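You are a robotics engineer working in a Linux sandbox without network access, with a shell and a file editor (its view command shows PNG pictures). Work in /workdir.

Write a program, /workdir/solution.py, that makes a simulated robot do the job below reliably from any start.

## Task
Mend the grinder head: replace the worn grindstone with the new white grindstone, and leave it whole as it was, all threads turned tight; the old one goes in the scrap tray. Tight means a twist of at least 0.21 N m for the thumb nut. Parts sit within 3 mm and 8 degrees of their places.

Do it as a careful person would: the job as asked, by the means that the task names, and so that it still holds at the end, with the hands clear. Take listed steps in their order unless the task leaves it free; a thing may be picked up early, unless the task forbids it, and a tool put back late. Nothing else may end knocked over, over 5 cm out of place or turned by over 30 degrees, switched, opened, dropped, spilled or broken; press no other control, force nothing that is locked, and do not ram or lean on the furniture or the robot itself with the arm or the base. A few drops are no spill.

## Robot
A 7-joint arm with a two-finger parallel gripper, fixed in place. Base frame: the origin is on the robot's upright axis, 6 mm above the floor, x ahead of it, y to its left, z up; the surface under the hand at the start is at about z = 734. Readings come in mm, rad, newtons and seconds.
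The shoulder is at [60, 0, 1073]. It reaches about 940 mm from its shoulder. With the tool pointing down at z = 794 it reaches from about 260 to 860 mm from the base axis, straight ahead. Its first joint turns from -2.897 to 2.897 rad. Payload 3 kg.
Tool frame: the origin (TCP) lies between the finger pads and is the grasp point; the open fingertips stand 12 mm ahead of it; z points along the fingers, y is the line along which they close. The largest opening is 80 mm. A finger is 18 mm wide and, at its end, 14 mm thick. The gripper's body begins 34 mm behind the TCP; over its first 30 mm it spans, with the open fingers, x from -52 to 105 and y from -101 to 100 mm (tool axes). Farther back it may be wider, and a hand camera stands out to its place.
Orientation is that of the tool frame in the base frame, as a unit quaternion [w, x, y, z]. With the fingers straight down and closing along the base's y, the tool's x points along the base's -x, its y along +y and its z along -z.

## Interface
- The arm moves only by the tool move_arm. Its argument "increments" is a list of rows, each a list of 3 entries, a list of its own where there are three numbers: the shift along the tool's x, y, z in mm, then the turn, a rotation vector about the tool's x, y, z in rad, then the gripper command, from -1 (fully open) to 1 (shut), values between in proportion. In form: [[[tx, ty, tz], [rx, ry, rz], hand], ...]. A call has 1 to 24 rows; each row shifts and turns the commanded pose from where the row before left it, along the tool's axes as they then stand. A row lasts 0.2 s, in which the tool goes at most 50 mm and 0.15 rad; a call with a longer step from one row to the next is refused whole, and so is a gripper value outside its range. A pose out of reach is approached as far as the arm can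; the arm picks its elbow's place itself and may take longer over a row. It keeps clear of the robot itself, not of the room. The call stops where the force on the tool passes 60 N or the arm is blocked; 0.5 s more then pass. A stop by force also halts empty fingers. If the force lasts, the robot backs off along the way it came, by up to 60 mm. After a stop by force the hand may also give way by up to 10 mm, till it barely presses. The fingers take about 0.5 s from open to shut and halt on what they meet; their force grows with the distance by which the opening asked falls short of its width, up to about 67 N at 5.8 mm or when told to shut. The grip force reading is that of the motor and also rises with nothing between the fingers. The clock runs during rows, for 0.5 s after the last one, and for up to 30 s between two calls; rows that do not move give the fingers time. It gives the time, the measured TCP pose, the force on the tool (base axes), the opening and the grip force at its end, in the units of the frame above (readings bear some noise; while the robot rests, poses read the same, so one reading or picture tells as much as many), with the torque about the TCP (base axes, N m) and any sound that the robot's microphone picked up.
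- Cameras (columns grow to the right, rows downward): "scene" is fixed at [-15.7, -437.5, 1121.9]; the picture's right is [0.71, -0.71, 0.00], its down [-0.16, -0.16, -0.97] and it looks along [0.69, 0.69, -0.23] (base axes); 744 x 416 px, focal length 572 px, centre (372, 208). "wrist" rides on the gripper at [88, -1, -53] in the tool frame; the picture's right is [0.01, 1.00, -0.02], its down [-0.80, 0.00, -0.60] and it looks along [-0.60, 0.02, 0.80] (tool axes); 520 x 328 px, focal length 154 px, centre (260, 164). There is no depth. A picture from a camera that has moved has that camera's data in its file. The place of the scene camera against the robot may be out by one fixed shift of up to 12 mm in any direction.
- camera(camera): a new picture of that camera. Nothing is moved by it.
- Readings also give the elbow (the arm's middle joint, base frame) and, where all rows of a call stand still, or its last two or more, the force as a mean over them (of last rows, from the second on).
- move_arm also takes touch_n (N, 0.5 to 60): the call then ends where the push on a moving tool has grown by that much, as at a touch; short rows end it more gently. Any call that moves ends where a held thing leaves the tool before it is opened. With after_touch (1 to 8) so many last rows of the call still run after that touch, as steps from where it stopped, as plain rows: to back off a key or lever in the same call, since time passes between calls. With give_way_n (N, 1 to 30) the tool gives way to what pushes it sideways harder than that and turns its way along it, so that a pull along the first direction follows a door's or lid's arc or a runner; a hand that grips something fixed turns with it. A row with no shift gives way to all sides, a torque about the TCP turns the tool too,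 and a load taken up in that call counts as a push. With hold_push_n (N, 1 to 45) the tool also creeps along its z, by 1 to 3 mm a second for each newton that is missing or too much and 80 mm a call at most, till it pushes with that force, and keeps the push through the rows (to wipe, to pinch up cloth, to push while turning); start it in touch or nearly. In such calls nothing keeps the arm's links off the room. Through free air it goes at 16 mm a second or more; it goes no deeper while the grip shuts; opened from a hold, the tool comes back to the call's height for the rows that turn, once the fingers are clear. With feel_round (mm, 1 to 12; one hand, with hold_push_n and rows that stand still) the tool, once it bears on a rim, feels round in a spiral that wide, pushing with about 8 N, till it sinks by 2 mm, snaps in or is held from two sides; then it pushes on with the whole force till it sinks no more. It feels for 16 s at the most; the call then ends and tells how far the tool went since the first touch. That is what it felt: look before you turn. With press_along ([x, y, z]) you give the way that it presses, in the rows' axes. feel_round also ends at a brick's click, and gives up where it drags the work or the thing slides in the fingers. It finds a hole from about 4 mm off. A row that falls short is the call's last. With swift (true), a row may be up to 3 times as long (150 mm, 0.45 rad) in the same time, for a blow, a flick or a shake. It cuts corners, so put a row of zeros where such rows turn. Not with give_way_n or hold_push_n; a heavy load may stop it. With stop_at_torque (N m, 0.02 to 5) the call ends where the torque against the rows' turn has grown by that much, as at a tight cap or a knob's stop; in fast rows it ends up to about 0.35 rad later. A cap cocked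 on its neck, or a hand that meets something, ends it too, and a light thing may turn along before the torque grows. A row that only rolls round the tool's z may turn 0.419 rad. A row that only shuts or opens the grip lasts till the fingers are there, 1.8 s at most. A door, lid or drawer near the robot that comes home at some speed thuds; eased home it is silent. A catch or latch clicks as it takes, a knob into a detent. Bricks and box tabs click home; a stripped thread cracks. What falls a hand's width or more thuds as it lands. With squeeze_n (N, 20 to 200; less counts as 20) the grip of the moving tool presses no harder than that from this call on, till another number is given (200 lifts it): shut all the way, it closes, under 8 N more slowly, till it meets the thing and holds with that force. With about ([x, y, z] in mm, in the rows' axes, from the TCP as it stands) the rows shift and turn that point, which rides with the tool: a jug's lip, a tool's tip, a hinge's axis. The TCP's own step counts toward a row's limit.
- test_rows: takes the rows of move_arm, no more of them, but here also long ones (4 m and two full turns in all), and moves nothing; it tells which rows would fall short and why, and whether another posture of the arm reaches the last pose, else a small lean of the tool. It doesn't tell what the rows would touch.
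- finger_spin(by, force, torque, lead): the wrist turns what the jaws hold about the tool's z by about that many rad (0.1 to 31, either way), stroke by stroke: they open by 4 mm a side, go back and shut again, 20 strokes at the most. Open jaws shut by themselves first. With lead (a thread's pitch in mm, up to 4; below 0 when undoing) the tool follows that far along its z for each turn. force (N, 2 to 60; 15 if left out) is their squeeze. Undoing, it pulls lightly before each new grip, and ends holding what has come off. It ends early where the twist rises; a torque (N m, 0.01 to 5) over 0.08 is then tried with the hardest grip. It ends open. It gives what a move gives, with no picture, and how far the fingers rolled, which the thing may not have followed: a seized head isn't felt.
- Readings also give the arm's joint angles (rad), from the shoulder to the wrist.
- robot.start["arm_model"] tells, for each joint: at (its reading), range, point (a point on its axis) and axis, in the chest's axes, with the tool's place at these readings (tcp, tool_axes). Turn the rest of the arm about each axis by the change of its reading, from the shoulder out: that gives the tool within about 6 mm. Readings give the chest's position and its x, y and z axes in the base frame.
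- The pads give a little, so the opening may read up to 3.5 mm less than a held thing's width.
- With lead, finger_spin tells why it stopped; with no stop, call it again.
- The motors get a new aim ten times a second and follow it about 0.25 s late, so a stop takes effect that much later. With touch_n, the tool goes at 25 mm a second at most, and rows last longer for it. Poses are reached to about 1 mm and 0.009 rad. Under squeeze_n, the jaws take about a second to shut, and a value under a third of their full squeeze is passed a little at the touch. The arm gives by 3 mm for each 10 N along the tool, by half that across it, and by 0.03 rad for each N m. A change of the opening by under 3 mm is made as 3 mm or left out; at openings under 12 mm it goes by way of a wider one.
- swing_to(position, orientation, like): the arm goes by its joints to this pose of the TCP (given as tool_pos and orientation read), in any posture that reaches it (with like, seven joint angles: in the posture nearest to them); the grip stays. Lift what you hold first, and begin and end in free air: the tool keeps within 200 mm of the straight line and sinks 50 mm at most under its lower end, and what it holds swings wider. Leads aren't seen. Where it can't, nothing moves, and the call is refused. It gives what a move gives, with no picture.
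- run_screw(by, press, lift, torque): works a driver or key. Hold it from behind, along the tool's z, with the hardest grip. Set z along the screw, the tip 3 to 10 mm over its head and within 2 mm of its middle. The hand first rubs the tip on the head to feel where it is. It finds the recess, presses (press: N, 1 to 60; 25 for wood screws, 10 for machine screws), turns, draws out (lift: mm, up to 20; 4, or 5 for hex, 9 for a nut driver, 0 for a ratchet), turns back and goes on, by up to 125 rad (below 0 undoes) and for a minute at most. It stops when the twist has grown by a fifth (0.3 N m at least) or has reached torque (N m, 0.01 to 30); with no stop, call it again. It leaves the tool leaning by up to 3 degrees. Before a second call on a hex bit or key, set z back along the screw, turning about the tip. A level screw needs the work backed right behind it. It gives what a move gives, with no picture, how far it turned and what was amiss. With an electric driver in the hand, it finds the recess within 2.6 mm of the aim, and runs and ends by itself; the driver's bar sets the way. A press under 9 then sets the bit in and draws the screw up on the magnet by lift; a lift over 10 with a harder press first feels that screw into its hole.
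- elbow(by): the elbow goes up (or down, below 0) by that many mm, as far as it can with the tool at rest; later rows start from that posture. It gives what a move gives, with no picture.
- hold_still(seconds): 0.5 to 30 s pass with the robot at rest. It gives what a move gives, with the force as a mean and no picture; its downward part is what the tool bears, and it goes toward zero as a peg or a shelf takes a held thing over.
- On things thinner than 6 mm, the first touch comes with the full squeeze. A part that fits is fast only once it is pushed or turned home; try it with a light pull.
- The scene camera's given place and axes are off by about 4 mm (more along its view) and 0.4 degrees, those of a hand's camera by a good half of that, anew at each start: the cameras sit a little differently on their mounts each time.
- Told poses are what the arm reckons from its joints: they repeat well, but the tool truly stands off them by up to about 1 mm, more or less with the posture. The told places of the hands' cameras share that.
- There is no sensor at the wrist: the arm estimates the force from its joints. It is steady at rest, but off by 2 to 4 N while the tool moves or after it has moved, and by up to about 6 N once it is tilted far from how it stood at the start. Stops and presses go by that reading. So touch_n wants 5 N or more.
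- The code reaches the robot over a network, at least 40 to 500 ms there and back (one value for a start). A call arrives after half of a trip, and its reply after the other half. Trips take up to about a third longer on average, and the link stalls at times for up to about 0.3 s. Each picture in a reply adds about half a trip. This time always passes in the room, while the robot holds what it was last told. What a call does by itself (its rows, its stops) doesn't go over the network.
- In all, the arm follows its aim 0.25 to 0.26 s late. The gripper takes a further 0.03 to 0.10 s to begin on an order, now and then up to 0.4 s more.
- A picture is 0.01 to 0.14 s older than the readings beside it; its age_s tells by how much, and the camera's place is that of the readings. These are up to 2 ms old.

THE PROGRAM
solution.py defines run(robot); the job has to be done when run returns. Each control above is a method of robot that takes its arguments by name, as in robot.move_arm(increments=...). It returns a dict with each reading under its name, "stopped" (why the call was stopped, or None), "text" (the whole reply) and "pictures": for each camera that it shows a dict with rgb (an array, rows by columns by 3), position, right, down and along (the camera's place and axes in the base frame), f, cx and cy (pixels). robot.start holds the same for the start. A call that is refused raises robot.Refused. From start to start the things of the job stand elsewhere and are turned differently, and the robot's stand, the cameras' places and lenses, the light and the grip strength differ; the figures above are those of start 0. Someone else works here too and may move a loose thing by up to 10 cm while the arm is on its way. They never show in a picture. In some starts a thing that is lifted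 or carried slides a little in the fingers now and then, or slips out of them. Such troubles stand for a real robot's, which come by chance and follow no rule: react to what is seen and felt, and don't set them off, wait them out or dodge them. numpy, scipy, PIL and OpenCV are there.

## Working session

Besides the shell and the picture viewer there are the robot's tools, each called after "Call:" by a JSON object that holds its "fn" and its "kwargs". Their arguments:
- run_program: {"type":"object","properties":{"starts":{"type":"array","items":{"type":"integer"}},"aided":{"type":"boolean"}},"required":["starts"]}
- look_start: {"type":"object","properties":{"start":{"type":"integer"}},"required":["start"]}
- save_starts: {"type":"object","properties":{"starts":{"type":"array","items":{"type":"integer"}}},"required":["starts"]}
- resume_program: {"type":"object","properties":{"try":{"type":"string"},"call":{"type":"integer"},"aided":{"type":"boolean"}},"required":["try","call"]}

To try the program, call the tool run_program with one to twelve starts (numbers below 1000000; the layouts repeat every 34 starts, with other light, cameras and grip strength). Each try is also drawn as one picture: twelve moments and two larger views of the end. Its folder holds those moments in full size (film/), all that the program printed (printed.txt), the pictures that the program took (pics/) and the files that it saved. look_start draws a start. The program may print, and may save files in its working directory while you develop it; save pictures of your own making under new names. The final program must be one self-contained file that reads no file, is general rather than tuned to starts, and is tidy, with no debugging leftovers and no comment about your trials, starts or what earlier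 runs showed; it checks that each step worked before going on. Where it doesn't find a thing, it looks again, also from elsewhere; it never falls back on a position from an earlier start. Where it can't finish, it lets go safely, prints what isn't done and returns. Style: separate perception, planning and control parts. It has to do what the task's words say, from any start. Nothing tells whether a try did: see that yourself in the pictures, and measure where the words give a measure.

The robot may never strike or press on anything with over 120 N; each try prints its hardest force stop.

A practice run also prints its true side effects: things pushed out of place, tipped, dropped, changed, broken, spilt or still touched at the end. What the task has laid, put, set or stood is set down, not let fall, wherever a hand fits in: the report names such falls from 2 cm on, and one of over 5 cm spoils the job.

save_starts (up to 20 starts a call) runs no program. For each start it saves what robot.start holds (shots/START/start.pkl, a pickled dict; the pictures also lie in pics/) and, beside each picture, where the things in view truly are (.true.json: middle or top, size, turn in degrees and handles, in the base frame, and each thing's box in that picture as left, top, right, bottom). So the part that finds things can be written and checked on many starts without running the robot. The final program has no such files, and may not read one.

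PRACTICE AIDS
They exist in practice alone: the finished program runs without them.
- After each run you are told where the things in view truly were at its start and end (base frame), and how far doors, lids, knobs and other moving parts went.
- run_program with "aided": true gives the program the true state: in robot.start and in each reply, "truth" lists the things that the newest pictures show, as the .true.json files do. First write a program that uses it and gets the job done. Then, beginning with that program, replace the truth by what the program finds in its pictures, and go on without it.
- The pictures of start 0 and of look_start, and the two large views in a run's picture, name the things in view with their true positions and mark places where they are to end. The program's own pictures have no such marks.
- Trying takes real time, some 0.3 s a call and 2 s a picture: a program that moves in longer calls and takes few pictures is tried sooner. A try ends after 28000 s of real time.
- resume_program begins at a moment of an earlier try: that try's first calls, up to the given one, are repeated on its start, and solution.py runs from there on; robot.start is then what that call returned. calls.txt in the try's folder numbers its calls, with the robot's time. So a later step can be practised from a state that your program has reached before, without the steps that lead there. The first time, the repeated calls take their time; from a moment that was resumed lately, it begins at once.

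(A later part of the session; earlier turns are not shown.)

Call:
{"fn": "run_program", "kwargs": {"starts": [4,5,6,7,10,11,12,14,15,16,17,18], "aided": true}}

```text
start 4: the program ran to its end; ended at 678 s after 336 calls; force stops 1, the hardest at 60 N; side effects: none; picture: runs/018_start4/film.png
truly, at the start (base frame, mm): white grindstone middle [330.0, 445.0, 751.0], turned -6.0 degrees; feed auger middle [457.0, 528.0, 837.0], turned -41.0 degrees; upper grinding plate middle [457.0, 528.0, 818.0], turned -41.0 degrees; throat cover middle [457.0, 528.0, 841.0], turned -41.0 degrees; thumb nut middle [403.0, 574.0, 835.0], turned 73.0 degrees; thumb nut middle [511.0, 481.0, 834.0], turned -41.0 degrees; millhead scrap top [279.0, 606.0, 741.0], turned -32.0 degrees
truly, at the end (base frame, mm): feed auger middle [457.0, 528.0, 837.0], turned -100.0 degrees; upper grinding plate middle [458.0, 528.0, 818.0], turned -41.0 degrees; throat cover middle [458.0, 528.0, 841.0], turned -41.0 degrees; thumb nut middle [403.0, 574.0, 834.0], turned -30.0 degrees; thumb nut middle [511.0, 481.0, 834.0], turned 5.0 degrees; worn grindstone middle [281.0, 607.0, 755.0], turned -64.0 degrees; millhead scrap top [279.0, 606.0, 741.0], turned -32.0 degrees; scrap tray middle [279.0, 606.0, 752.0], turned -32.0 degrees; leaflet middle [621.0, 709.0, 866.0], turned -28.0 degrees
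!! SETBACK regrip(left thumb nut) the left thumb nut is not between the jaws
!! SETBACK carry(upper plate) the arm was stopped on its way
!! SETBACK carry(auger) the arm was stopped on its way

start 5: the program ran to its end; ended at 610 s after 295 calls; force stops 0; side effects: none; picture: runs/018_start5/film.png
truly, at the start (base frame, mm): white grindstone middle [561.0, 476.0, 753.0], turned -13.0 degrees; feed auger middle [409.0, 619.0, 839.0], turned -42.0 degrees; upper grinding plate middle [409.0, 619.0, 820.0], turned -42.0 degrees; throat cover middle [409.0, 619.0, 843.0], turned -42.0 degrees; thumb nut middle [356.0, 667.0, 838.0], turned -111.0 degrees; thumb nut middle [462.0, 570.0, 836.0], turned -42.0 degrees; millhead scrap top [276.0, 749.0, 742.0], turned -30.0 degrees
truly, at the end (base frame, mm): feed auger middle [409.0, 619.0, 839.0], turned -43.0 degrees; upper grinding plate middle [409.0, 619.0, 820.0], turned -43.0 degrees; throat cover middle [409.0, 619.0, 843.0], turned -43.0 degrees; thumb nut middle [356.0, 667.0, 836.0], turned -38.0 degrees; thumb nut middle [462.0, 570.0, 836.0], turned 24.0 degrees; worn grindstone middle [277.0, 751.0, 757.0], turned -91.0 degrees; millhead scrap top [276.0, 749.0, 742.0], turned -30.0 degrees; scrap tray middle [276.0, 749.0, 753.0], turned -30.0 degrees
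!! SETBACK pick_from_table(auger) the auger is no longer where it was

start 6: the program ran to its end; ended at 766 s after 306 calls; force stops 0; side effects: none; picture: runs/018_start6/film.png
truly, at the start (base frame, mm): white grindstone middle [619.0, 314.0, 751.0], turned -38.0 degrees; upper grinding plate middle [619.0, 488.0, 816.0], turned -51.0 degrees; throat cover middle [619.0, 488.0, 838.0], turned -51.0 degrees; thumb nut middle [576.0, 542.0, 832.0], turned -51.0 degrees; thumb nut middle [663.0, 433.0, 832.0], turned -51.0 degrees; millhead scrap top [418.0, 605.0, 741.0], turned -43.0 degrees; scrap tray middle [418.0, 605.0, 752.0], turned -43.0 degrees
truly, at the end (base frame, mm): feed auger middle [619.0, 488.0, 834.0], turned -51.0 degrees; upper grinding plate middle [620.0, 488.0, 816.0], turned -51.0 degrees; throat cover middle [619.0, 487.0, 838.0], turned -52.0 degrees; thumb nut middle [576.0, 542.0, 832.0], turned -74.0 degrees; thumb nut middle [663.0, 433.0, 832.0], turned -65.0 degrees; worn grindstone middle [418.0, 606.0, 755.0], turned -31.0 degrees; millhead scrap top [418.0, 605.0, 741.0], turned -43.0 degrees; scrap tray middle [418.0, 605.0, 752.0], turned -43.0 degrees

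start 7: the program ran to its end; ended at 587 s after 288 calls; force stops 0; side effects: none; picture: runs/018_start7/film.png
truly, at the start (base frame, mm): white grindstone middle [256.0, 712.0, 750.0], turned -120.0 degrees; upper grinding plate middle [338.0, 566.0, 819.0], turned -47.0 degrees; throat cover middle [338.0, 566.0, 842.0], turned -47.0 degrees; thumb nut middle [288.0, 619.0, 836.0], turned -107.0 degrees; thumb nut middle [388.0, 512.0, 835.0], turned -47.0 degrees; millhead scrap top [564.0, 585.0, 739.0], turned -44.0 degrees
truly, at the end (base frame, mm): feed auger middle [338.0, 566.0, 838.0], turned -47.0 degrees; upper grinding plate middle [338.0, 565.0, 819.0], turned -47.0 degrees; throat cover middle [339.0, 565.0, 842.0], turned -47.0 degrees; thumb nut middle [288.0, 619.0, 835.0], turned 57.0 degrees; thumb nut middle [388.0, 512.0, 835.0], turned 121.0 degrees; worn grindstone middle [565.0, 584.0, 754.0], turned -41.0 degrees; millhead scrap top [564.0, 585.0, 739.0], turned -44.0 degrees; scrap tray middle [564.0, 585.0, 749.0], turned -44.0 degrees

start 10: the program ran to its end; ended at 918 s after 430 calls; force stops 0; side effects: millhead upper is still touched; picture: runs/018_start10/film.png
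truly, at the start (base frame, mm): white grindstone middle [622.0, 306.0, 759.0], turned -178.0 degrees; feed auger middle [504.0, 554.0, 845.0], turned -43.0 degrees; upper grinding plate middle [504.0, 554.0, 826.0], turned -43.0 degrees; throat cover middle [504.0, 554.0, 849.0], turned -43.0 degrees; thumb nut middle [452.0, 603.0, 842.0], turned -43.0 degrees; thumb nut middle [556.0, 505.0, 843.0], turned -73.0 degrees; millhead scrap top [400.0, 730.0, 749.0], turned -49.0 degrees
truly, at the end (base frame, mm): white grindstone middle [504.0, 554.0, 813.0], turned -163.0 degrees; feed auger middle [504.0, 554.0, 845.0], turned -42.0 degrees; upper grinding plate middle [345.0, 506.0, 760.0], turned -143.0 degrees; throat cover middle [377.0, 373.0, 770.0], turned -27.0 degrees; thumb nut middle [306.0, 606.0, 755.0], turned -44.0 degrees; thumb nut middle [511.0, 346.0, 755.0], turned -85.0 degrees; worn grindstone middle [402.0, 732.0, 763.0], turned -55.0 degrees; millhead scrap top [400.0, 730.0, 749.0], turned -49.0 degrees; scrap tray middle [400.0, 730.0, 760.0], turned -49.0 degrees
!! SETBACK carry(upper plate) the arm was stopped on its way
!! SETBACK reach_round(upper plate) the fingers met something at the upper plate
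!! SETBACK reach_round(upper plate) the fingers met something at the upper plate
!! SETBACK reach_round(upper plate) the fingers met something at the upper plate
!! SETBACK reach_round(upper plate) the fingers met something at the upper plate
^
  File "solution.py", line 1345, in g
    try: return f(self,*a,**k)
                ~^^^^^^^^^^^^^
  File "solution.py", line 1096, in pick_from_table
    self.reach_round(part, tool)
    ~~~~~~~~~~~~~~~~^^^^^^^^^^^^
  File "solution.py", line 1345, in g
    try: return f(self,*a,**k)
                ~^^^^^^^^^^^^^
  File "solution.py", line 1072, in reach_round
    raise Setback(f"the fingers met something at the {part.name}")
<run_path>.Setback: the fingers met something at the upper plate

start 11: the program ran to its end; ended at 282 s after 144 calls; force stops 1, the hardest at 60 N; side effects: none; picture: runs/018_start11/film.png
truly, at the start (base frame, mm): white grindstone middle [486.0, 270.0, 759.0], turned -136.0 degrees; feed auger middle [531.0, 510.0, 844.0], turned -50.0 degrees; upper grinding plate middle [531.0, 510.0, 826.0], turned -50.0 degrees; throat cover middle [531.0, 510.0, 848.0], turned -50.0 degrees; thumb nut middle [485.0, 565.0, 841.0], turned -50.0 degrees; thumb nut middle [576.0, 455.0, 841.0], turned -50.0 degrees; millhead scrap top [401.0, 637.0, 748.0], turned -61.0 degrees
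truly, at the end (base frame, mm): white grindstone middle [486.0, 270.0, 759.0], turned -136.0 degrees; feed auger middle [518.0, 379.0, 759.0], turned -119.0 degrees; upper grinding plate middle [215.0, 551.0, 759.0], turned -50.0 degrees; throat cover middle [365.0, 387.0, 769.0], turned -50.0 degrees; thumb nut middle [324.0, 505.0, 755.0], turned -32.0 degrees; thumb nut middle [599.0, 316.0, 755.0], turned -60.0 degrees; worn grindstone middle [530.0, 510.0, 813.0], turned -50.0 degrees; millhead scrap top [401.0, 637.0, 748.0], turned -61.0 degrees; scrap tray middle [401.0, 637.0, 760.0], turned -61.0 degrees
!! SETBACK shut_on(left thumb nut) the left thumb nut is not between the jaws
!! SETBACK set_down(cover) something is in the way of the cover
!! SETBACK carry(auger) the arm was stopped on its way
!! SETBACK search(auger) the auger was not found
y", line 1299, in persist
    self.recover(part)
    ~~~~~~~~~~~~^^^^^^
  File "solution.py", line 1345, in g
    try: return f(self,*a,**k)
                ~^^^^^^^^^^^^^
  File "solution.py", line 1290, in recover
    self.search(part)
    ~~~~~~~~~~~^^^^^^
  File "solution.py", line 1345, in g
    try: return f(self,*a,**k)
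                ~^^^^^^^^^^^^^
  File "solution.py", line 1043, in search
    raise Setback(f"the {thing.name} was not found")
<run_path>.Setback: the auger was not found

start 12: the program ran to its end; ended at 573 s after 301 calls; force stops 0; side effects: none; picture: runs/018_start12/film.png
truly, at the start (base frame, mm): white grindstone middle [699.0, 249.0, 747.0], turned 15.0 degrees; feed auger middle [559.0, 426.0, 836.0], turned -50.0 degrees; upper grinding plate middle [559.0, 426.0, 817.0], turned -50.0 degrees; throat cover middle [559.0, 426.0, 840.0], turned -50.0 degrees; thumb nut middle [512.0, 483.0, 835.0], turned 111.0 degrees; thumb nut middle [606.0, 369.0, 833.0], turned -50.0 degrees; millhead scrap top [326.0, 505.0, 736.0], turned -49.0 degrees
truly, at the end (base frame, mm): feed auger middle [559.0, 426.0, 836.0], turned -51.0 degrees; upper grinding plate middle [560.0, 426.0, 817.0], turned -50.0 degrees; throat cover middle [560.0, 425.0, 840.0], turned -51.0 degrees; thumb nut middle [512.0, 483.0, 833.0], turned 49.0 degrees; thumb nut middle [606.0, 369.0, 833.0], turned 57.0 degrees; worn grindstone middle [326.0, 509.0, 751.0], turned -28.0 degrees; millhead scrap top [326.0, 505.0, 736.0], turned -49.0 degrees; scrap tray middle [326.0, 505.0, 747.0], turned -49.0 degrees
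!! SETBACK pick_from_table(auger) the auger is no longer where it was

start 14: the program ran to its end; ended at 722 s after 320 calls; force stops 1, the hardest at 60 N; side effects: none; picture: runs/018_start14/film.png
truly, at the start (base frame, mm): white grindstone middle [350.0, 676.0, 749.0], turned 149.0 degrees; feed auger middle [478.0, 532.0, 837.0], turned -43.0 degrees; upper grinding plate middle [478.0, 532.0, 817.0], turned -43.0 degrees; throat cover middle [478.0, 532.0, 841.0], turned -43.0 degrees; thumb nut middle [425.0, 582.0, 836.0], turned -66.0 degrees; thumb nut middle [532.0, 483.0, 834.0], turned -43.0 degrees; millhead scrap top [637.0, 448.0, 738.0], turned -36.0 degrees; scrap tray middle [637.0, 448.0, 750.0], turned -36.0 degrees
truly, at the end (base frame, mm): feed auger middle [479.0, 532.0, 837.0], turned -45.0 degrees; upper grinding plate middle [479.0, 533.0, 817.0], turned -43.0 degrees; throat cover middle [479.0, 533.0, 841.0], turned -43.0 degrees; thumb nut middle [425.0, 582.0, 834.0], turned 90.0 degrees; thumb nut middle [532.0, 483.0, 834.0], turned -60.0 degrees; worn grindstone middle [637.0, 450.0, 753.0], turned 39.0 degrees; millhead scrap top [637.0, 448.0, 738.0], turned -36.0 degrees; scrap tray middle [637.0, 448.0, 750.0], turned -36.0 degrees

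start 15: the program ran to its end; ended at 563 s after 276 calls; force stops 0; side effects: none; picture: runs/018_start15/film.png
truly, at the start (base frame, mm): white grindstone middle [322.0, 257.0, 752.0], turned -98.0 degrees; feed auger middle [495.0, 489.0, 840.0], turned -52.0 degrees; upper grinding plate middle [495.0, 489.0, 821.0], turned -52.0 degrees; throat cover middle [495.0, 489.0, 844.0], turned -52.0 degrees; thumb nut middle [450.0, 547.0, 838.0], turned -88.0 degrees; thumb nut middle [541.0, 431.0, 837.0], turned -52.0 degrees; millhead scrap top [315.0, 688.0, 740.0], turned -73.0 degrees
truly, at the end (base frame, mm): feed auger middle [495.0, 489.0, 840.0], turned -45.0 degrees; upper grinding plate middle [496.0, 490.0, 821.0], turned -52.0 degrees; throat cover middle [496.0, 489.0, 844.0], turned -52.0 degrees; thumb nut middle [450.0, 547.0, 837.0], turned -30.0 degrees; thumb nut middle [541.0, 431.0, 837.0], turned -10.0 degrees; worn grindstone middle [313.0, 688.0, 755.0], turned -20.0 degrees; millhead scrap top [315.0, 688.0, 740.0], turned -73.0 degrees; scrap tray middle [315.0, 688.0, 751.0], turned -73.0 degrees
!! SETBACK shut_on(upper plate) the upper plate is not between the jaws

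start 16: the program ran to its end; ended at 559 s after 262 calls; force stops 0; side effects: none; picture: runs/018_start16/film.png
truly, at the start (base frame, mm): white grindstone middle [591.0, 386.0, 746.0], turned -36.0 degrees; feed auger middle [537.0, 595.0, 830.0], turned -51.0 degrees; upper grinding plate middle [537.0, 595.0, 812.0], turned -51.0 degrees; throat cover middle [537.0, 595.0, 834.0], turned -51.0 degrees; thumb nut middle [492.0, 650.0, 830.0], turned -112.0 degrees; thumb nut middle [581.0, 540.0, 829.0], turned 97.0 degrees; millhead scrap top [460.0, 776.0, 735.0], turned -60.0 degrees
truly, at the end (base frame, mm): feed auger middle [537.0, 595.0, 830.0], turned -53.0 degrees; upper grinding plate middle [537.0, 595.0, 812.0], turned -51.0 degrees; throat cover middle [537.0, 595.0, 834.0], turned -51.0 degrees; thumb nut middle [492.0, 650.0, 828.0], turned 14.0 degrees; thumb nut middle [581.0, 540.0, 828.0], turned 15.0 degrees; worn grindstone middle [460.0, 763.0, 750.0], turned -42.0 degrees; millhead scrap top [460.0, 776.0, 735.0], turned -60.0 degrees; scrap tray middle [460.0, 776.0, 747.0], turned -60.0 degrees

start 17: the program ran to its end; ended at 636 s after 317 calls; force stops 2, the hardest at 60 N; side effects: none; picture: runs/018_start17/film.png
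truly, at the start (base frame, mm): white grindstone middle [460.0, 218.0, 762.0], turned -159.0 degrees; feed auger middle [529.0, 436.0, 846.0], turned -50.0 degrees; upper grinding plate middle [529.0, 436.0, 828.0], turned -50.0 degrees; throat cover middle [529.0, 436.0, 850.0], turned -50.0 degrees; thumb nut middle [483.0, 490.0, 845.0], turned -64.0 degrees; thumb nut middle [574.0, 382.0, 844.0], turned 92.0 degrees; millhead scrap top [364.0, 371.0, 751.0], turned -78.0 degrees; scrap tray middle [364.0, 371.0, 763.0], turned -78.0 degrees
truly, at the end (base frame, mm): upper grinding plate middle [529.0, 436.0, 828.0], turned -50.0 degrees; throat cover middle [529.0, 436.0, 850.0], turned -50.0 degrees; thumb nut middle [483.0, 490.0, 844.0], turned 123.0 degrees; thumb nut middle [595.0, 244.0, 758.0], turned -90.0 degrees; worn grindstone middle [366.0, 373.0, 766.0], turned -54.0 degrees; millhead scrap top [364.0, 371.0, 751.0], turned -78.0 degrees; leaflet middle [728.0, 635.0, 889.0], turned -66.0 degrees; scrap tray middle [364.0, 371.0, 763.0], turned -78.0 degrees
!! SETBACK shut_on(right thumb nut) the right thumb nut is not between the jaws
!! SETBACK regrip(left thumb nut) the left thumb nut is not between the jaws
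!! SETBACK pick_from_table(left thumb nut) the arm was stopped on its way
!! SETBACK pick_from_table(left thumb nut) the arm was stopped on its way
!! SETBACK pick_from_table(left thumb nut) the arm was stopped on its way
!! SETBACK pick_from_table(left thumb nut) the arm was stopped on its way
open_gap)
  File "solution.py", line 946, in look_at
    self.travel(self.reach.drawn_in(hand_pose(position, yaw + turn)), gap)
    ~~~~~~~~~~~^^^^^^^^^^^^^^^^^^^^^^^^^^^^^^^^^^^^^^^^^^^^^^^^^^^^^^^^^^^
  File "solution.py", line 924, in travel
    self.arm.move(*corners, target, gap=gap, step=step)
    ~~~~~~~~~~~~~^^^^^^^^^^^^^^^^^^^^^^^^^^^^^^^^^^^^^^
  File "solution.py", line 858, in move
    raise Setback("the arm was stopped on its way")
<run_path>.Setback: the arm was stopped on its way

start 18: the program ran to its end; ended at 599 s after 306 calls; force stops 0; side effects: none; picture: runs/018_start18/film.png
truly, at the start (base frame, mm): white grindstone middle [539.0, 427.0, 761.0], turned -72.0 degrees; feed auger middle [420.0, 574.0, 846.0], turned -41.0 degrees; upper grinding plate middle [420.0, 574.0, 828.0], turned -41.0 degrees; throat cover middle [420.0, 574.0, 850.0], turned -41.0 degrees; thumb nut middle [366.0, 620.0, 844.0], turned 176.0 degrees; thumb nut middle [474.0, 527.0, 846.0], turned -54.0 degrees; millhead scrap top [231.0, 666.0, 751.0], turned -37.0 degrees
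truly, at the end (base frame, mm): feed auger middle [420.0, 574.0, 846.0], turned -102.0 degrees; upper grinding plate middle [420.0, 574.0, 828.0], turned -41.0 degrees; throat cover middle [421.0, 574.0, 850.0], turned -41.0 degrees; thumb nut middle [366.0, 620.0, 843.0], turned 74.0 degrees; thumb nut middle [474.0, 527.0, 843.0], turned 21.0 degrees; worn grindstone middle [236.0, 659.0, 765.0], turned -15.0 degrees; millhead scrap top [231.0, 666.0, 751.0], turned -37.0 degrees; scrap tray middle [231.0, 666.0, 762.0], turned -37.0 degrees
```

```bash
cd /workdir && for s in 4 11 14 17; do echo "--- $s"; grep -nE -B4 -A3 "passed|60 N|limit|blocked" runs/018_start$s/log.txt | cut -c1-250 | head -24; done
```

```text
--- 4
35-  #15 t29.7 reach_round n11 p[402.5, 574.4, 868.6] y-13.7 F[-0.7, -1.4, -0.3] Mz0.08 g36.0/0.1 
36-  #16 t31.8 reach_round n7 p[402.9, 574.6, 838.5] y-13.6 F[-1.2, -1.1, -1.4] Mz0.2 g36.0/0.1 
37-  #17 t32.9 shut_on n1 p[402.8, 574.2, 838.5] y-13.6 F[-1.7, -2.7, -1.3] Mz0.2 g29.7/66.2 
38-  #18 t35.1 unscrew n8 p[403.0, 574.1, 838.9] y166.7 F[0.0, -1.5, 2.3] Mz0.26 g29.7/66.0 
39:  #19 t38.4 regrip n11 p[402.7, 574.2, 838.7] y-14.1 F[-0.2, -0.4, -1.1] Mz0.06 g35.4/9.5 stops so far: 1, the hardest at 60 N | stopped in row 11: the force on the tool passed its limit at 60 N (the readings are from after the stop); the commande
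40-!! SETBACK regrip(left thumb nut) the left thumb nut is not between the jaws
41-== recover(left thumb nut) call 19
42:  #20 t39.5 recover n1 p[402.8, 574.2, 838.8] y-14.2 F[-0.1, -0.4, -1.2] Mz0.06 g35.8/0.1 stops so far: 1, the hardest at 60 N
43:  #21 t40.5 recover n2 p[402.3, 573.7, 911.1] y-14.2 F[0.1, -1.1, -1.9] Mz-0.04 g35.8/0.1 stops so far: 1, the hardest at 60 N
44-== take_off(left thumb nut) call 21
45-== unscrew(left thumb nut) call 21
46:  #22 t42.0 reach_round n3 p[402.3, 575.1, 868.8] y-13.7 F[0.4, -0.8, -1.1] Mz0.17 g35.8/0.1 stops so far: 1, the hardest at 60 N
47:  #23 t43.8 reach_round n6 p[402.2, 574.9, 839.6] y-13.7 F[-0.3, -0.1, -0.4] Mz0.29 g35.8/0.1 stops so far: 1, the hardest at 60 N
48:  #24 t44.9 shut_on n1 p[401.9, 574.3, 839.7] y-13.7 F[-0.6, -1.8, 0.1] Mz0.17 g29.7/66.0 stops so far: 1, the hardest at 60 N
49:  #25 t47.1 unscrew n8 p[403.7, 573.8, 840.2] y166.1 F[1.1, -2.1, -0.2] Mz0.12 g29.7/65.9 stops so far: 1, the hardest at 60 N
50:  #26 t50.6 regrip n11 p[402.5, 574.2, 839.8] y-13.9 F[-2.7, -2.4, 0.6] Mz0.2 g29.7/65.8 stops so far: 1, the hardest at 60 N
51:  #27 t53.1 unscrew n8 p[403.2, 573.9, 840.3] y166.6 F[0.4, -5.2, 0.6] Mz0.15 g29.7/65.8 stops so far: 1, the hardest at 60 N
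52:  #28 t57.6 regrip n11 p[402.4, 574.3, 840.4] y-13.9 F[-1.8, -4.0, 0.7] Mz0.07 g29.7/65.8 stops so far: 1, the hardest at 60 N
53:  #29 t59.8 unscrew n8 p[403.3, 574.1, 841.1] y166.4 F[-0.7, -2.9, 1.3] Mz-0.03 g29.7/66.7 stops so far: 1, the hardest at 60 N
54:  #30 t64.4 regrip n11 p[402.3, 574.1, 840.7] y-13.7 F[1.2, -2.7, -0.6] Mz0.01 g29.7/65.8 stops so far: 1, the hardest at 60 N
55:  #31 t66.8 unscrew n8 p[403.3, 573.9, 840.9] y166.3 F[4.0, -0.7, -1.1] Mz0.26 g29.7/65.3 stops so far: 1, the hardest at 60 N
56:  #32 t70.5 regrip n11 p[402.0, 574.3, 842.1] y-13.7 F[-0.5, -2.1, -0.5] Mz0.08 g29.7/65.9 stops so far: 1, the hardest at 60 N
57:  #33 t72.7 unscrew n8 p[403.5, 574.2, 842.6] y166.0 F[1.3, -3.0, -1.2] Mz-0.08 g29.7/65.4 stops so far: 1, the hardest at 60 N
58:  #34 t76.8 regrip n11 p[401.9, 574.1, 842.9] y-13.9 F[-2.6, -3.0, -0.8] Mz0.1 g29.7/66.2 stops so far: 1, the hardest at 60 N
--- 11
33-== take_off(left thumb nut) call 14
34-== unscrew(left thumb nut) call 14
35-  #15 t27.2 reach_round n11 p[484.9, 564.4, 876.1] y-23.2 F[1.0, -0.1, -2.3] Mz0.0 g36.0/0.1 
36-  #16 t29.1 reach_round n7 p[484.1, 564.1, 845.6] y-23.1 F[1.3, 0.2, -1.9] Mz0.23 g36.0/0.1 
37:  #17 t29.9 shut_on n1 p[484.6, 564.8, 845.1] y-23.1 F[1.7, 0.3, -1.4] Mz0.01 g39.4/3.2 stops so far: 1, the hardest at 60 N | stopped in row 1: the force on the tool passed its limit at 60 N (the readings are from after the stop); the commanded p
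38-!! SETBACK shut_on(left thumb nut) the left thumb nut is not between the jaws
39-== recover(left thumb nut) call 17
40:  #18 t30.9 recover n1 p[484.5, 564.8, 845.2] y-23.1 F[1.5, 0.4, -1.2] Mz0.09 g35.7/0.1 stops so far: 1, the hardest at 60 N
41:  #19 t31.8 recover n2 p[483.7, 564.7, 918.1] y-23.0 F[-0.7, -0.2, -3.3] Mz0.07 g35.7/0.1 stops so far: 1, the hardest at 60 N
42-== take_off(left thumb nut) call 19
43-== unscrew(left thumb nut) call 19
44:  #20 t32.9 reach_round n2 p[484.1, 564.3, 875.4] y-23.1 F[-0.3, -0.4, -3.4] Mz0.12 g35.7/0.0 stops so far: 1, the hardest at 60 N
45:  #21 t34.9 reach_round n7 p[483.9, 564.6, 845.7] y-23.1 F[-0.5, 1.4, -2.1] Mz-0.03 g35.7/0.1 stops so far: 1, the hardest at 60 N
46:  #22 t35.8 shut_on n1 p[484.1, 565.1, 845.7] y-23.1 F[-4.0, 0.9, 0.7] Mz0.12 g29.8/61.0 stops so far: 1, the hardest at 60 N
47:  #23 t38.0 unscrew n8 p[486.0, 564.2, 846.2] y157.2 F[1.9, -1.5, -2.3] Mz0.01 g29.8/60.5 stops so far: 1, the hardest at 60 N
48:  #24 t41.5 regrip n11 p[484.4, 564.8, 846.6] y-23.3 F[-0.3, 2.9, -4.3] Mz-0.12 g29.8/60.8 stops so far: 1, the hardest at 60 N
49:  #25 t43.7 unscrew n8 p[485.7, 564.4, 846.9] y157.2 F[3.6, 1.2, -3.0] Mz0.0 g29.8/60.7 stops so far: 1, the hardest at 60 N
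50:  #26 t47.2 regrip n11 p[484.4, 564.9, 847.1] y-23.2 F[2.8, 2.4, -3.1] Mz0.02 g29.8/60.8 stops so far: 1, the hardest at 60 N
51:  #27 t49.4 unscrew n8 p[485.4, 564.4, 847.5] y157.2 F[3.8, 1.8, -2.1] Mz0.09 g29.8/61.0 stops so far: 1, the hardest at 60 N
52:  #28 t53.0 regrip n11 p[484.2, 564.8, 847.8] y-23.3 F[-1.5, -0.4, -1.3] Mz0.02 g29.8/60.9 stops so far: 1, the hardest at 60 N
53:  #29 t55.1 unscrew n8 p[485.6, 564.4, 848.6] y156.9 F[1.2, 1.6, -0.5] Mz0.09 g29.8/60.7 stops so far: 1, the hardest at 60 N
54:  #30 t58.5 regrip n11 p[484.4, 564.8, 847.8] y-23.4 F[1.3, 2.6, -2.4] Mz0.11 g29.8/61.3 stops so far: 1, the hardest at 60 N
55:  #31 t60.7 unscrew n8 p[485.4, 564.3, 848.3] y157.0 F[2.3, 1.9, -2.8] Mz0.03 g29.8/61.2 stops so far: 1, the hardest at 60 N
56:  #32 t64.3 regrip n11 p[484.4, 564.8, 848.3] y-23.3 F[2.5, 1.2, -3.9] Mz-0.03 g29.8/60.8 stops so far: 1, the hardest at 60 N
--- 14
426-  #281 t601.7 screw_on n1 p[533.0, 482.8, 847.0] y163.4 F[-0.8, 4.9, 5.3] Mz0.07 g30.6/44.9 
427-  #282 t609.9 screw_on n23 p[531.8, 482.9, 846.2] y-16.6 F[-0.1, 4.8, 1.5] Mz0.3 g30.6/45.0 
428-  #283 t610.8 is_threaded n1 p[531.8, 482.9, 846.2] y-16.6 F[2.7, 7.8, -8.9] Mz0.31 g30.6/44.8 
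429-  #284 t611.8 is_threaded n1 p[531.8, 483.0, 846.2] y-16.6 F[-1.8, 3.2, 2.9] Mz0.29 g30.6/44.5 
430:  #285 t615.7 regrip n11 p[533.3, 482.6, 845.0] y164.0 F[-2.3, -1.4, 0.5] Mz0.15 g30.6/44.9 stops so far: 1, the hardest at 60 N | stopped in row 11: the force on the tool passed its limit at 60 N (the readings are from after the stop); the comma
431:  #286 t618.0 screw_on n8 p[531.3, 483.0, 844.5] y-16.3 F[-5.5, -0.8, 1.0] Mz0.06 g30.6/45.1 stops so far: 1, the hardest at 60 N
432:  #287 t622.0 regrip n11 p[532.1, 483.1, 844.7] y163.4 F[3.4, 4.8, 0.4] Mz0.18 g30.6/44.5 stops so far: 1, the hardest at 60 N
433:  #288 t624.3 screw_on n8 p[532.5, 482.8, 844.2] y-16.6 F[6.5, 8.5, -0.7] Mz0.11 g30.6/44.8 stops so far: 1, the hardest at 60 N
434:  #289 t627.9 regrip n11 p[532.1, 483.2, 844.5] y163.7 F[0.7, 2.6, 0.1] Mz0.19 g30.6/44.8 stops so far: 1, the hardest at 60 N
435:  #290 t630.2 screw_on n8 p[532.9, 482.7, 844.0] y-16.4 F[4.6, 6.4, -0.1] Mz0.08 g30.6/45.7 stops so far: 1, the hardest at 60 N
436:  #291 t634.2 regrip n11 p[532.5, 482.8, 843.9] y163.7 F[0.2, 4.2, 0.9] Mz-0.03 g30.6/45.0 stops so far: 1, the hardest at 60 N
437:  #292 t637.8 screw_on n8 p[532.5, 482.7, 842.9] y-16.6 F[1.7, 0.5, 0.4] Mz0.17 g30.6/45.0 stops so far: 1, the hardest at 60 N
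438:  #293 t641.7 regrip n11 p[531.9, 483.1, 842.6] y163.4 F[0.5, 3.5, 0.9] Mz0.14 g30.6/45.2 stops so far: 1, the hardest at 60 N
439:  #294 t644.0 screw_on n8 p[532.7, 482.6, 842.1] y-16.3 F[1.9, 1.5, 0.4] Mz0.24 g30.3/44.8 stops so far: 1, the hardest at 60 N
440:  #295 t648.2 regrip n11 p[531.9, 483.0, 843.0] y163.6 F[1.2, 3.5, -1.2] Mz0.1 g30.3/45.0 stops so far: 1, the hardest at 60 N
441:  #296 t650.5 screw_on n8 p[532.8, 482.8, 842.4] y-16.3 F[6.3, 7.3, 0.6] Mz0.06 g30.3/45.1 stops so far: 1, the hardest at 60 N
442:  #297 t654.5 regrip n11 p[531.0, 483.1, 841.8] y163.7 F[0.8, 4.6, 0.7] Mz0.03 g29.9/44.8 stops so far: 1, the hardest at 60 N
443:  #298 t657.2 screw_on n8 p[533.6, 482.4, 841.1] y-16.4 F[4.3, 5.7, 0.4] Mz0.21 g29.9/45.6 stops so far: 1, the hardest at 60 N
444:  #299 t661.4 regrip n11 p[532.4, 482.9, 841.1] y163.6 F[-0.1, 3.9, 1.5] Mz0.15 g29.9/45.6 stops so far: 1, the hardest at 60 N
445:  #300 t663.7 screw_on n8 p[532.5, 482.8, 840.7] y-16.4 F[0.9, 2.4, 0.1] Mz0.07 g29.9/45.4 stops so far: 1, the hardest at 60 N
446:  #301 t667.9 regrip n11 p[531.9, 482.8, 840.9] y163.6 F[-2.2, 3.2, -0.6] Mz0.2 g29.9/45.3 stops so far: 1, the hardest at 60 N
447:  #302 t670.2 screw_on n8 p[532.7, 482.9, 840.4] y-16.4 F[1.6, 3.3, 0.3] Mz0.09 g29.9/45.0 stops so far: 1, the hardest at 60 N
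448:  #303 t674.4 regrip n11 p[532.1, 483.0, 840.2] y163.6 F[-0.1, 3.1, 2.0] Mz0.07 g29.9/44.9 stops so far: 1, the hardest at 60 N
449:  #304 t676.7 screw_on n8 p[532.7, 482.8, 839.8] y-16.3 F[2.3, 3.5, 1.6] Mz0.12 g29.9/45.3 stops so far: 1, the hardest at 60 N
--- 17
85-== unscrew(right thumb nut) call 58
86-  #59 t124.7 reach_round n24 p[553.4, 393.4, 922.8] y-7.9 F[-1.5, 0.4, 0.0] Mz0.02 g35.0/0.0 
87-  #60 t126.0 reach_round n3 p[573.1, 380.0, 878.3] y-23.5 F[-1.2, 0.4, 0.1] Mz0.04 g35.0/0.0 
88-  #61 t128.1 reach_round n7 p[573.2, 380.9, 848.0] y-23.4 F[-0.5, 0.1, 0.2] Mz0.17 g35.0/0.1 
89:  #62 t128.9 shut_on n1 p[573.1, 382.6, 847.7] y-23.4 F[-0.4, -0.5, 0.4] Mz0.05 g38.6/3.1 stops so far: 1, the hardest at 60 N | stopped in row 1: the force on the tool passed its limit at 60 N (the readings are from after the stop); the commanded
90-!! SETBACK shut_on(right thumb nut) the right thumb nut is not between the jaws
91-== recover(right thumb nut) call 62
92:  #63 t129.9 recover n1 p[573.1, 382.6, 847.7] y-23.4 F[-0.2, -0.3, 0.0] Mz0.06 g35.4/0.1 stops so far: 1, the hardest at 60 N
93:  #64 t130.9 recover n2 p[572.9, 381.7, 922.8] y-23.4 F[-0.2, 0.6, 0.7] Mz0.04 g35.4/0.1 stops so far: 1, the hardest at 60 N
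94-== take_off(right thumb nut) call 64
95-== unscrew(right thumb nut) call 64
96:  #65 t132.3 reach_round n3 p[573.2, 382.1, 878.6] y-22.8 F[-0.9, 0.2, -0.3] Mz0.07 g35.4/0.0 stops so far: 1, the hardest at 60 N
97:  #66 t134.3 reach_round n7 p[573.6, 381.9, 848.6] y-22.8 F[0.1, 0.8, 0.8] Mz0.24 g35.4/0.1 stops so far: 1, the hardest at 60 N
98:  #67 t135.4 shut_on n1 p[573.6, 382.2, 848.4] y-22.8 F[0.3, 2.0, 0.8] Mz0.22 g29.4/54.0 stops so far: 1, the hardest at 60 N
99:  #68 t137.6 unscrew n8 p[574.7, 381.9, 849.1] y157.4 F[3.8, -0.7, -0.1] Mz0.05 g29.4/54.0 stops so far: 1, the hardest at 60 N
100:  #69 t141.2 regrip n11 p[573.6, 382.3, 849.3] y-23.1 F[0.0, -0.1, 0.9] Mz-0.04 g29.2/54.0 stops so far: 1, the hardest at 60 N
101:  #70 t143.5 unscrew n8 p[574.7, 381.7, 849.7] y157.2 F[2.0, 0.3, 1.9] Mz-0.02 g29.2/53.9 stops so far: 1, the hardest at 60 N
102:  #71 t147.1 regrip n11 p[574.1, 382.0, 849.6] y-23.2 F[-2.1, 0.6, -1.7] Mz0.01 g29.2/54.4 stops so far: 1, the hardest at 60 N
103:  #72 t149.3 unscrew n8 p[574.3, 382.0, 850.3] y157.2 F[2.4, -0.4, 1.1] Mz0.13 g29.2/53.8 stops so far: 1, the hardest at 60 N
104:  #73 t153.0 regrip n11 p[573.6, 382.3, 850.8] y-23.1 F[-0.3, 0.4, 2.0] Mz-0.12 g29.2/53.2 stops so far: 1, the hardest at 60 N
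105:  #74 t155.3 unscrew n8 p[574.6, 382.0, 851.4] y157.3 F[1.7, 0.2, 2.1] Mz0.06 g29.2/54.2 stops so far: 1, the hardest at 60 N
106:  #75 t158.9 regrip n11 p[573.5, 382.3, 850.5] y-23.1 F[-1.4, 0.8, -0.1] Mz0.08 g29.2/54.1 stops so far: 1, the hardest at 60 N
107:  #76 t161.2 unscrew n8 p[574.7, 381.7, 851.1] y157.2 F[4.1, 0.4, -0.9] Mz-0.09 g29.2/53.9 stops so far: 1, the hardest at 60 N
108:  #77 t164.6 regrip n11 p[573.7, 382.3, 851.7] y-23.2 F[-1.1, 1.4, 2.2] Mz0.06 g29.2/54.1 stops so far: 1, the hardest at 60 N
```

```bash
cd /workdir && for s in 11 15 17; do echo "--- $s"; grep -nE -B3 -A1 "SETBACK (shut_on|set_down|pick_from)" runs/018_start$s/log.txt | cut -c1-290 | head -22; done
```

```text
--- 11
35-  #15 t27.2 reach_round n11 p[484.9, 564.4, 876.1] y-23.2 F[1.0, -0.1, -2.3] Mz0.0 g36.0/0.1 
36-  #16 t29.1 reach_round n7 p[484.1, 564.1, 845.6] y-23.1 F[1.3, 0.2, -1.9] Mz0.23 g36.0/0.1 
37-  #17 t29.9 shut_on n1 p[484.6, 564.8, 845.1] y-23.1 F[1.7, 0.3, -1.4] Mz0.01 g39.4/3.2 stops so far: 1, the hardest at 60 N | stopped in row 1: the force on the tool passed its limit at 60 N (the readings are from after the stop); the commanded pose is now 
38:!! SETBACK shut_on(left thumb nut) the left thumb nut is not between the jaws
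39-== recover(left thumb nut) call 17
--
151-   SLID cover [363.53 385.79 784.43] yaw -50.3 tilt 0.6
152-     T throat cover [364.0, 387.0, 808.0] -50.0 0 [783.0, 833.0]
153-  #111 t225.6 set_down n7 p[363.8, 387.2, 786.9] y39.9 F[-0.6, 1.0, -1.2] Mz0.15 g56.8/60.9 stops so far: 1, the hardest at 60 N | stopped in row 7: the force on the tool changed by as much as was asked; the commanded pose now lies on the row's line, as far alon
154:!! SETBACK set_down(cover) something is in the way of the cover
155-== recover(cover) call 111
--- 15
251-  #158 t318.3 reach_round n6 p[471.8, 204.2, 762.3] y37.4 F[0.3, -0.9, 0.5] Mz0.18 g66.6/0.0 
252-  #159 picture v023 ['pick_from_table']
253-  #160 t319.6 shut_on n1 p[471.8, 204.2, 762.5] y37.4 F[0.2, -0.7, 0.8] Mz0.15 g0.0/29.8 
254:!! SETBACK shut_on(upper plate) the upper plate is not between the jaws
255-== recover(upper plate) call 160
--- 17
87-  #60 t126.0 reach_round n3 p[573.1, 380.0, 878.3] y-23.5 F[-1.2, 0.4, 0.1] Mz0.04 g35.0/0.0 
88-  #61 t128.1 reach_round n7 p[573.2, 380.9, 848.0] y-23.4 F[-0.5, 0.1, 0.2] Mz0.17 g35.0/0.1 
89-  #62 t128.9 shut_on n1 p[573.1, 382.6, 847.7] y-23.4 F[-0.4, -0.5, 0.4] Mz0.05 g38.6/3.1 stops so far: 1, the hardest at 60 N | stopped in row 1: the force on the tool passed its limit at 60 N (the readings are from after the stop); the commanded pose is now 
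90:!! SETBACK shut_on(right thumb nut) the right thumb nut is not between the jaws
91-== recover(right thumb nut) call 62
--
500-   sightings [(0.84, 858, 809), (0.69, 595, 246), (0.42, 851, 576)]
501-   spot left thumb nut True [857.88 809.01 747.87] yaw -45.1 tilt 0.0 moved 276.9
502-  #308 t626.6 pick_from_table n18 p[622.5, 564.4, 986.2] y44.4 F[-1.8, 1.4, -0.6] Mz-0.02 g35.4/0.1 out of reach, approached as far as the arm can: row 9 (row 9: the arm is stretched; short by 32.0 mm and 0.0 rad) | stops so far: 2, the hardest at 60 N
503:!! SETBACK pick_from_table(left thumb nut) the arm was stopped on its way
504-== recover(left thumb nut) call 308
--
507-== put_on(left thumb nut) call 310
508-== pick_from_table(left thumb nut) call 310
509-  #311 t629.9 pick_from_table n10 p[628.2, 570.4, 922.5] y44.8 F[-2.0, 0.9, -0.2] Mz0.07 g35.4/0.1 out of reach, approached as far as the arm can: row 1 (row 1: the arm is stretched; short by 34.0 mm and 0.0 rad) | stops so far: 2, the hardest at 60 N
510:!! SETBACK pick_from_table(left thumb nut) the arm was stopped on its way
511-== recover(left thumb nut) call 311
--
514-== put_on(left thumb nut) call 313
515-== pick_from_table(left thumb nut) call 313
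516-  #314 t632.8 pick_from_table n11 p[628.2, 570.4, 922.7] y44.8 F[-2.2, 1.6, -0.9] Mz0.1 g35.4/0.1 out of reach, approached as far as the arm can: row 2 (row 2: the arm is stretched; short by 42.0 mm and 0.0 rad) | stops so far: 2, the hardest at 60 N
517:!! SETBACK pick_from_table(left thumb nut) the arm was stopped on its way
```

```bash
cd /workdir && sed -i 's/ stops so far: [0-9]*, the hardest at [0-9]* N//' runs/018*/log.txt; for s in 4 10 11; do echo "--- $s"; grep -nE -B5 -A9 "left the tool" runs/018_start$s/log.txt | cut -c1-330 | head -36; done
```

```text
--- 4
156-  #111 t239.6 reach_round n10 p[456.2, 528.8, 855.7] y49.3 F[-0.5, -0.9, -0.2] Mz0.04 g63.6/0.0
157-  #112 t241.5 reach_round n6 p[457.2, 527.9, 828.6] y49.2 F[-0.4, -0.6, 0.0] Mz0.24 g63.6/0.1
158-  #113 t243.0 shut_on n1 p[457.2, 527.8, 828.7] y49.2 F[0.3, -0.7, 0.5] Mz0.12 g47.7/65.9
159-  #114 t246.1 draw_off n12 p[457.6, 528.0, 885.3] y49.2 F[-0.2, -0.9, -4.2] Mz0.04 g47.7/66.2
160-== park(upper plate) call 114
161:  #115 t250.1 carry n16 p[656.4, 298.4, 801.7] y49.2 F[0.3, -0.5, 0.3] Mz-0.06 g0.0/50.5 | stopped in row 16: the held thing left the tool; the commanded pose is now the measured one
162-!! SETBACK carry(upper plate) the arm was stopped on its way
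163-== recover(upper plate) call 115
164-  #116 t251.4 recover n1 p[656.4, 298.5, 801.7] y49.2 F[-0.2, -0.3, -0.8] Mz0.07 g64.3/0.0
165-  #117 t252.7 recover n3 p[655.5, 297.6, 911.4] y49.2 F[-0.3, 0.1, -2.5] Mz0.11 g64.3/0.0
166-== search(upper plate) call 117
167-  #118 t254.0 search n3 p[629.3, 284.3, 936.1] y26.5 F[-0.4, -0.6, -0.1] Mz0.1 g64.3/0.1
168-  #119 picture v010 ['search']
169-   ALL [('white gri', [330.0, 445.0, 751.0], 0), ('upper gri', [659.0, 294.0, 752.0], 0), ('throat co', [428.0, 322.0, 762.0], 0), ('thumb nut', [221.0, 453.0, 747.0], 0), ('thumb nut', [547.0, 343.0, 747.0], 0), ('worn grin', [457.0, 528.0, 805.0], 0)]
170-   sightings [(0.89, 659, 295), (0.38, 432, 327), (0.35, 440, 570)]
--
250-  #161 t336.4 shut_on n1 p[279.2, 350.5, 762.3] y33.8 F[0.2, -0.2, 0.1] Mz0.23 g28.4/65.7
251-  #162 picture v020 ['pick_from_table']
252-   hold pick_f q 0.64 d [-0.28  0.02  0.21] rot deg [-0.    0.12 -0.03]
253-  #163 t338.0 pick_from_table n2 p[278.9, 350.0, 774.4] y33.8 F[-0.7, -0.2, -0.9] Mz-0.13 g28.4/66.4
254-== slide_on(auger) call 163
255:  #164 t341.0 carry n14 p[435.0, 504.8, 890.3] y47.2 F[-0.9, -0.7, -0.2] Mz0.05 g0.0/48.3 | stopped in row 12: the held thing left the tool; the commanded pose is now the measured one
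256-!! SETBACK carry(auger) the arm was stopped on its way
257-== recover(auger) call 164
258-  #165 t342.3 recover n1 p[434.9, 504.9, 890.2] y47.1 F[0.3, -0.9, -1.7] Mz0.06 g44.8/0.1
259-  #166 t343.2 recover n1 p[434.7, 504.4, 910.8] y47.1 F[0.5, 0.1, 0.6] Mz-0.08 g44.8/0.1
260-== search(auger) call 166
261-  #167 t344.3 search n2 p[417.1, 480.2, 936.3] y53.4 F[-0.7, -1.2, -0.5] Mz0.16 g44.8/0.1
262-  #168 picture v021 ['search']
263-   ALL [('white gri', [457.0, 528.0, 805.0], 0), ('feed auge', [310.0, 442.0, 754.0], 180), ('upper gri', [659.0, 294.0, 752.0], 0), ('throat co', [428.0, 322.0, 762.0], 0), ('thumb nut', [221.0, 453.0, 747.0], 0), ('thumb nut', [547.0, 343.0, 747.0], 0), ('worn grin', [281.0, 607.0, 755.0], 0), ('scrap tra', [279.0, 606.0, 
264-   sightings [(0.7, 308, 442), (0.56, 280, 607), (0.31, 615, 726)]
--- 10
260-  #167 t354.6 shut_on n1 p[240.2, 505.3, 771.6] y46.7 F[-1.1, 1.1, -1.0] Mz0.11 g47.9/46.2 
261-  #168 picture v024 ['pick_from_table']
262-   hold pick_f q 0.85 d [-0.21 -0.01 -0.04] rot deg [-0.   -0.43  0.02]
263-  #169 t356.3 pick_from_table n2 p[240.0, 504.9, 783.4] y46.7 F[0.0, -1.1, -2.7] Mz0.09 g47.9/46.9 
264-== slide_on(upper plate) call 169
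265:  #170 t359.6 carry n14 p[469.4, 548.1, 902.1] y46.3 F[0.3, 0.9, -0.9] Mz0.11 g0.0/36.2 stopped in row 12: the held thing left the tool; the commanded pose is now the measured one
266-!! SETBACK carry(upper plate) the arm was stopped on its way
267-== recover(upper plate) call 170
268-  #171 t361.1 recover n1 p[469.2, 548.2, 902.4] y46.3 F[0.3, 0.3, -1.2] Mz0.1 g64.4/0.0 
269-  #172 t362.0 recover n1 p[469.2, 547.8, 920.0] y46.3 F[0.7, -0.4, -0.5] Mz0.07 g64.4/0.0 
270-== search(upper plate) call 172
271-  #173 t363.0 search n1 p[451.3, 523.7, 943.9] y53.2 F[0.7, 0.2, -1.7] Mz0.15 g64.4/0.1 
272-  #174 picture v025 ['search']
273-   ALL [('white gri', [504.0, 554.0, 813.0], 0), ('feed auge', [504.0, 554.0, 845.0], 0), ('upper gri', [344.0, 502.0, 760.0], 180), ('throat co', [377.0, 373.0, 770.0], 0), ('thumb nut', [306.0, 606.0, 755.0], 0), ('thumb nut', [511.0, 346.0, 755.0], 0), ('worn grin', [402.0, 732.0, 763.0], 0), ('scrap tra', [400.0, 730.0, 
274-   sightings [(0.27, 407, 720), (0.24, 339, 502), (0.19, 317, 438)]
--- 11
188-  #128 t256.2 reach_round n12 p[531.6, 509.0, 884.9] y39.6 F[0.2, -1.1, -2.5] Mz-0.02 g45.0/0.0
189-  #129 t258.1 reach_round n7 p[530.2, 509.9, 852.1] y39.6 F[0.7, 1.2, -1.5] Mz-0.03 g45.0/0.0
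190-  #130 t259.1 shut_on n1 p[530.3, 509.8, 852.2] y40.0 F[0.7, 1.2, -1.8] Mz-0.01 g28.5/60.5
191-  #131 t261.2 draw_off n8 p[529.9, 509.4, 890.5] y40.0 F[1.0, -0.9, -5.1] Mz-0.13 g28.5/60.9
192-== park(auger) call 131
193:  #132 t263.7 carry n14 p[586.1, 305.7, 899.5] y40.0 F[1.2, 1.3, -2.0] Mz-0.04 g0.0/46.4 heard: thud | | stopped in row 9: the held thing left the tool; the commanded pose is now the measured one
194-!! SETBACK carry(auger) the arm was stopped on its way
195-== recover(auger) call 132
196-  #133 t264.6 recover n1 p[586.2, 305.5, 899.5] y40.0 F[1.3, 1.7, -2.3] Mz0.0 g44.6/0.1
197-  #134 t265.4 recover n1 p[585.9, 305.5, 917.7] y40.0 F[0.5, 0.1, -1.5] Mz0.08 g44.6/0.1
198-== search(auger) call 134
199-  #135 t266.7 search n3 p[560.0, 290.5, 942.8] y30.4 F[0.8, 1.5, -3.8] Mz-0.03 g44.6/0.0
200-  #136 picture v012 ['search']
201-   ALL [('white gri', [486.0, 270.0, 759.0], 0), ('feed auge', [518.0, 379.0, 759.0], 90), ('upper gri', [215.0, 551.0, 759.0], 0), ('throat co', [365.0, 387.0, 769.0], 0), ('thumb nut', [324.0, 505.0, 755.0], 0), ('thumb nut', [599.0, 316.0, 755.0], 0), ('worn grin', [530.0, 510.0, 813.0], 0), ('scrap tra', [401.0, 637.0, 7
202-   sightings [(0.74, 485, 269), (0.3, 527, 609), (0.29, 369, 383)]
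```

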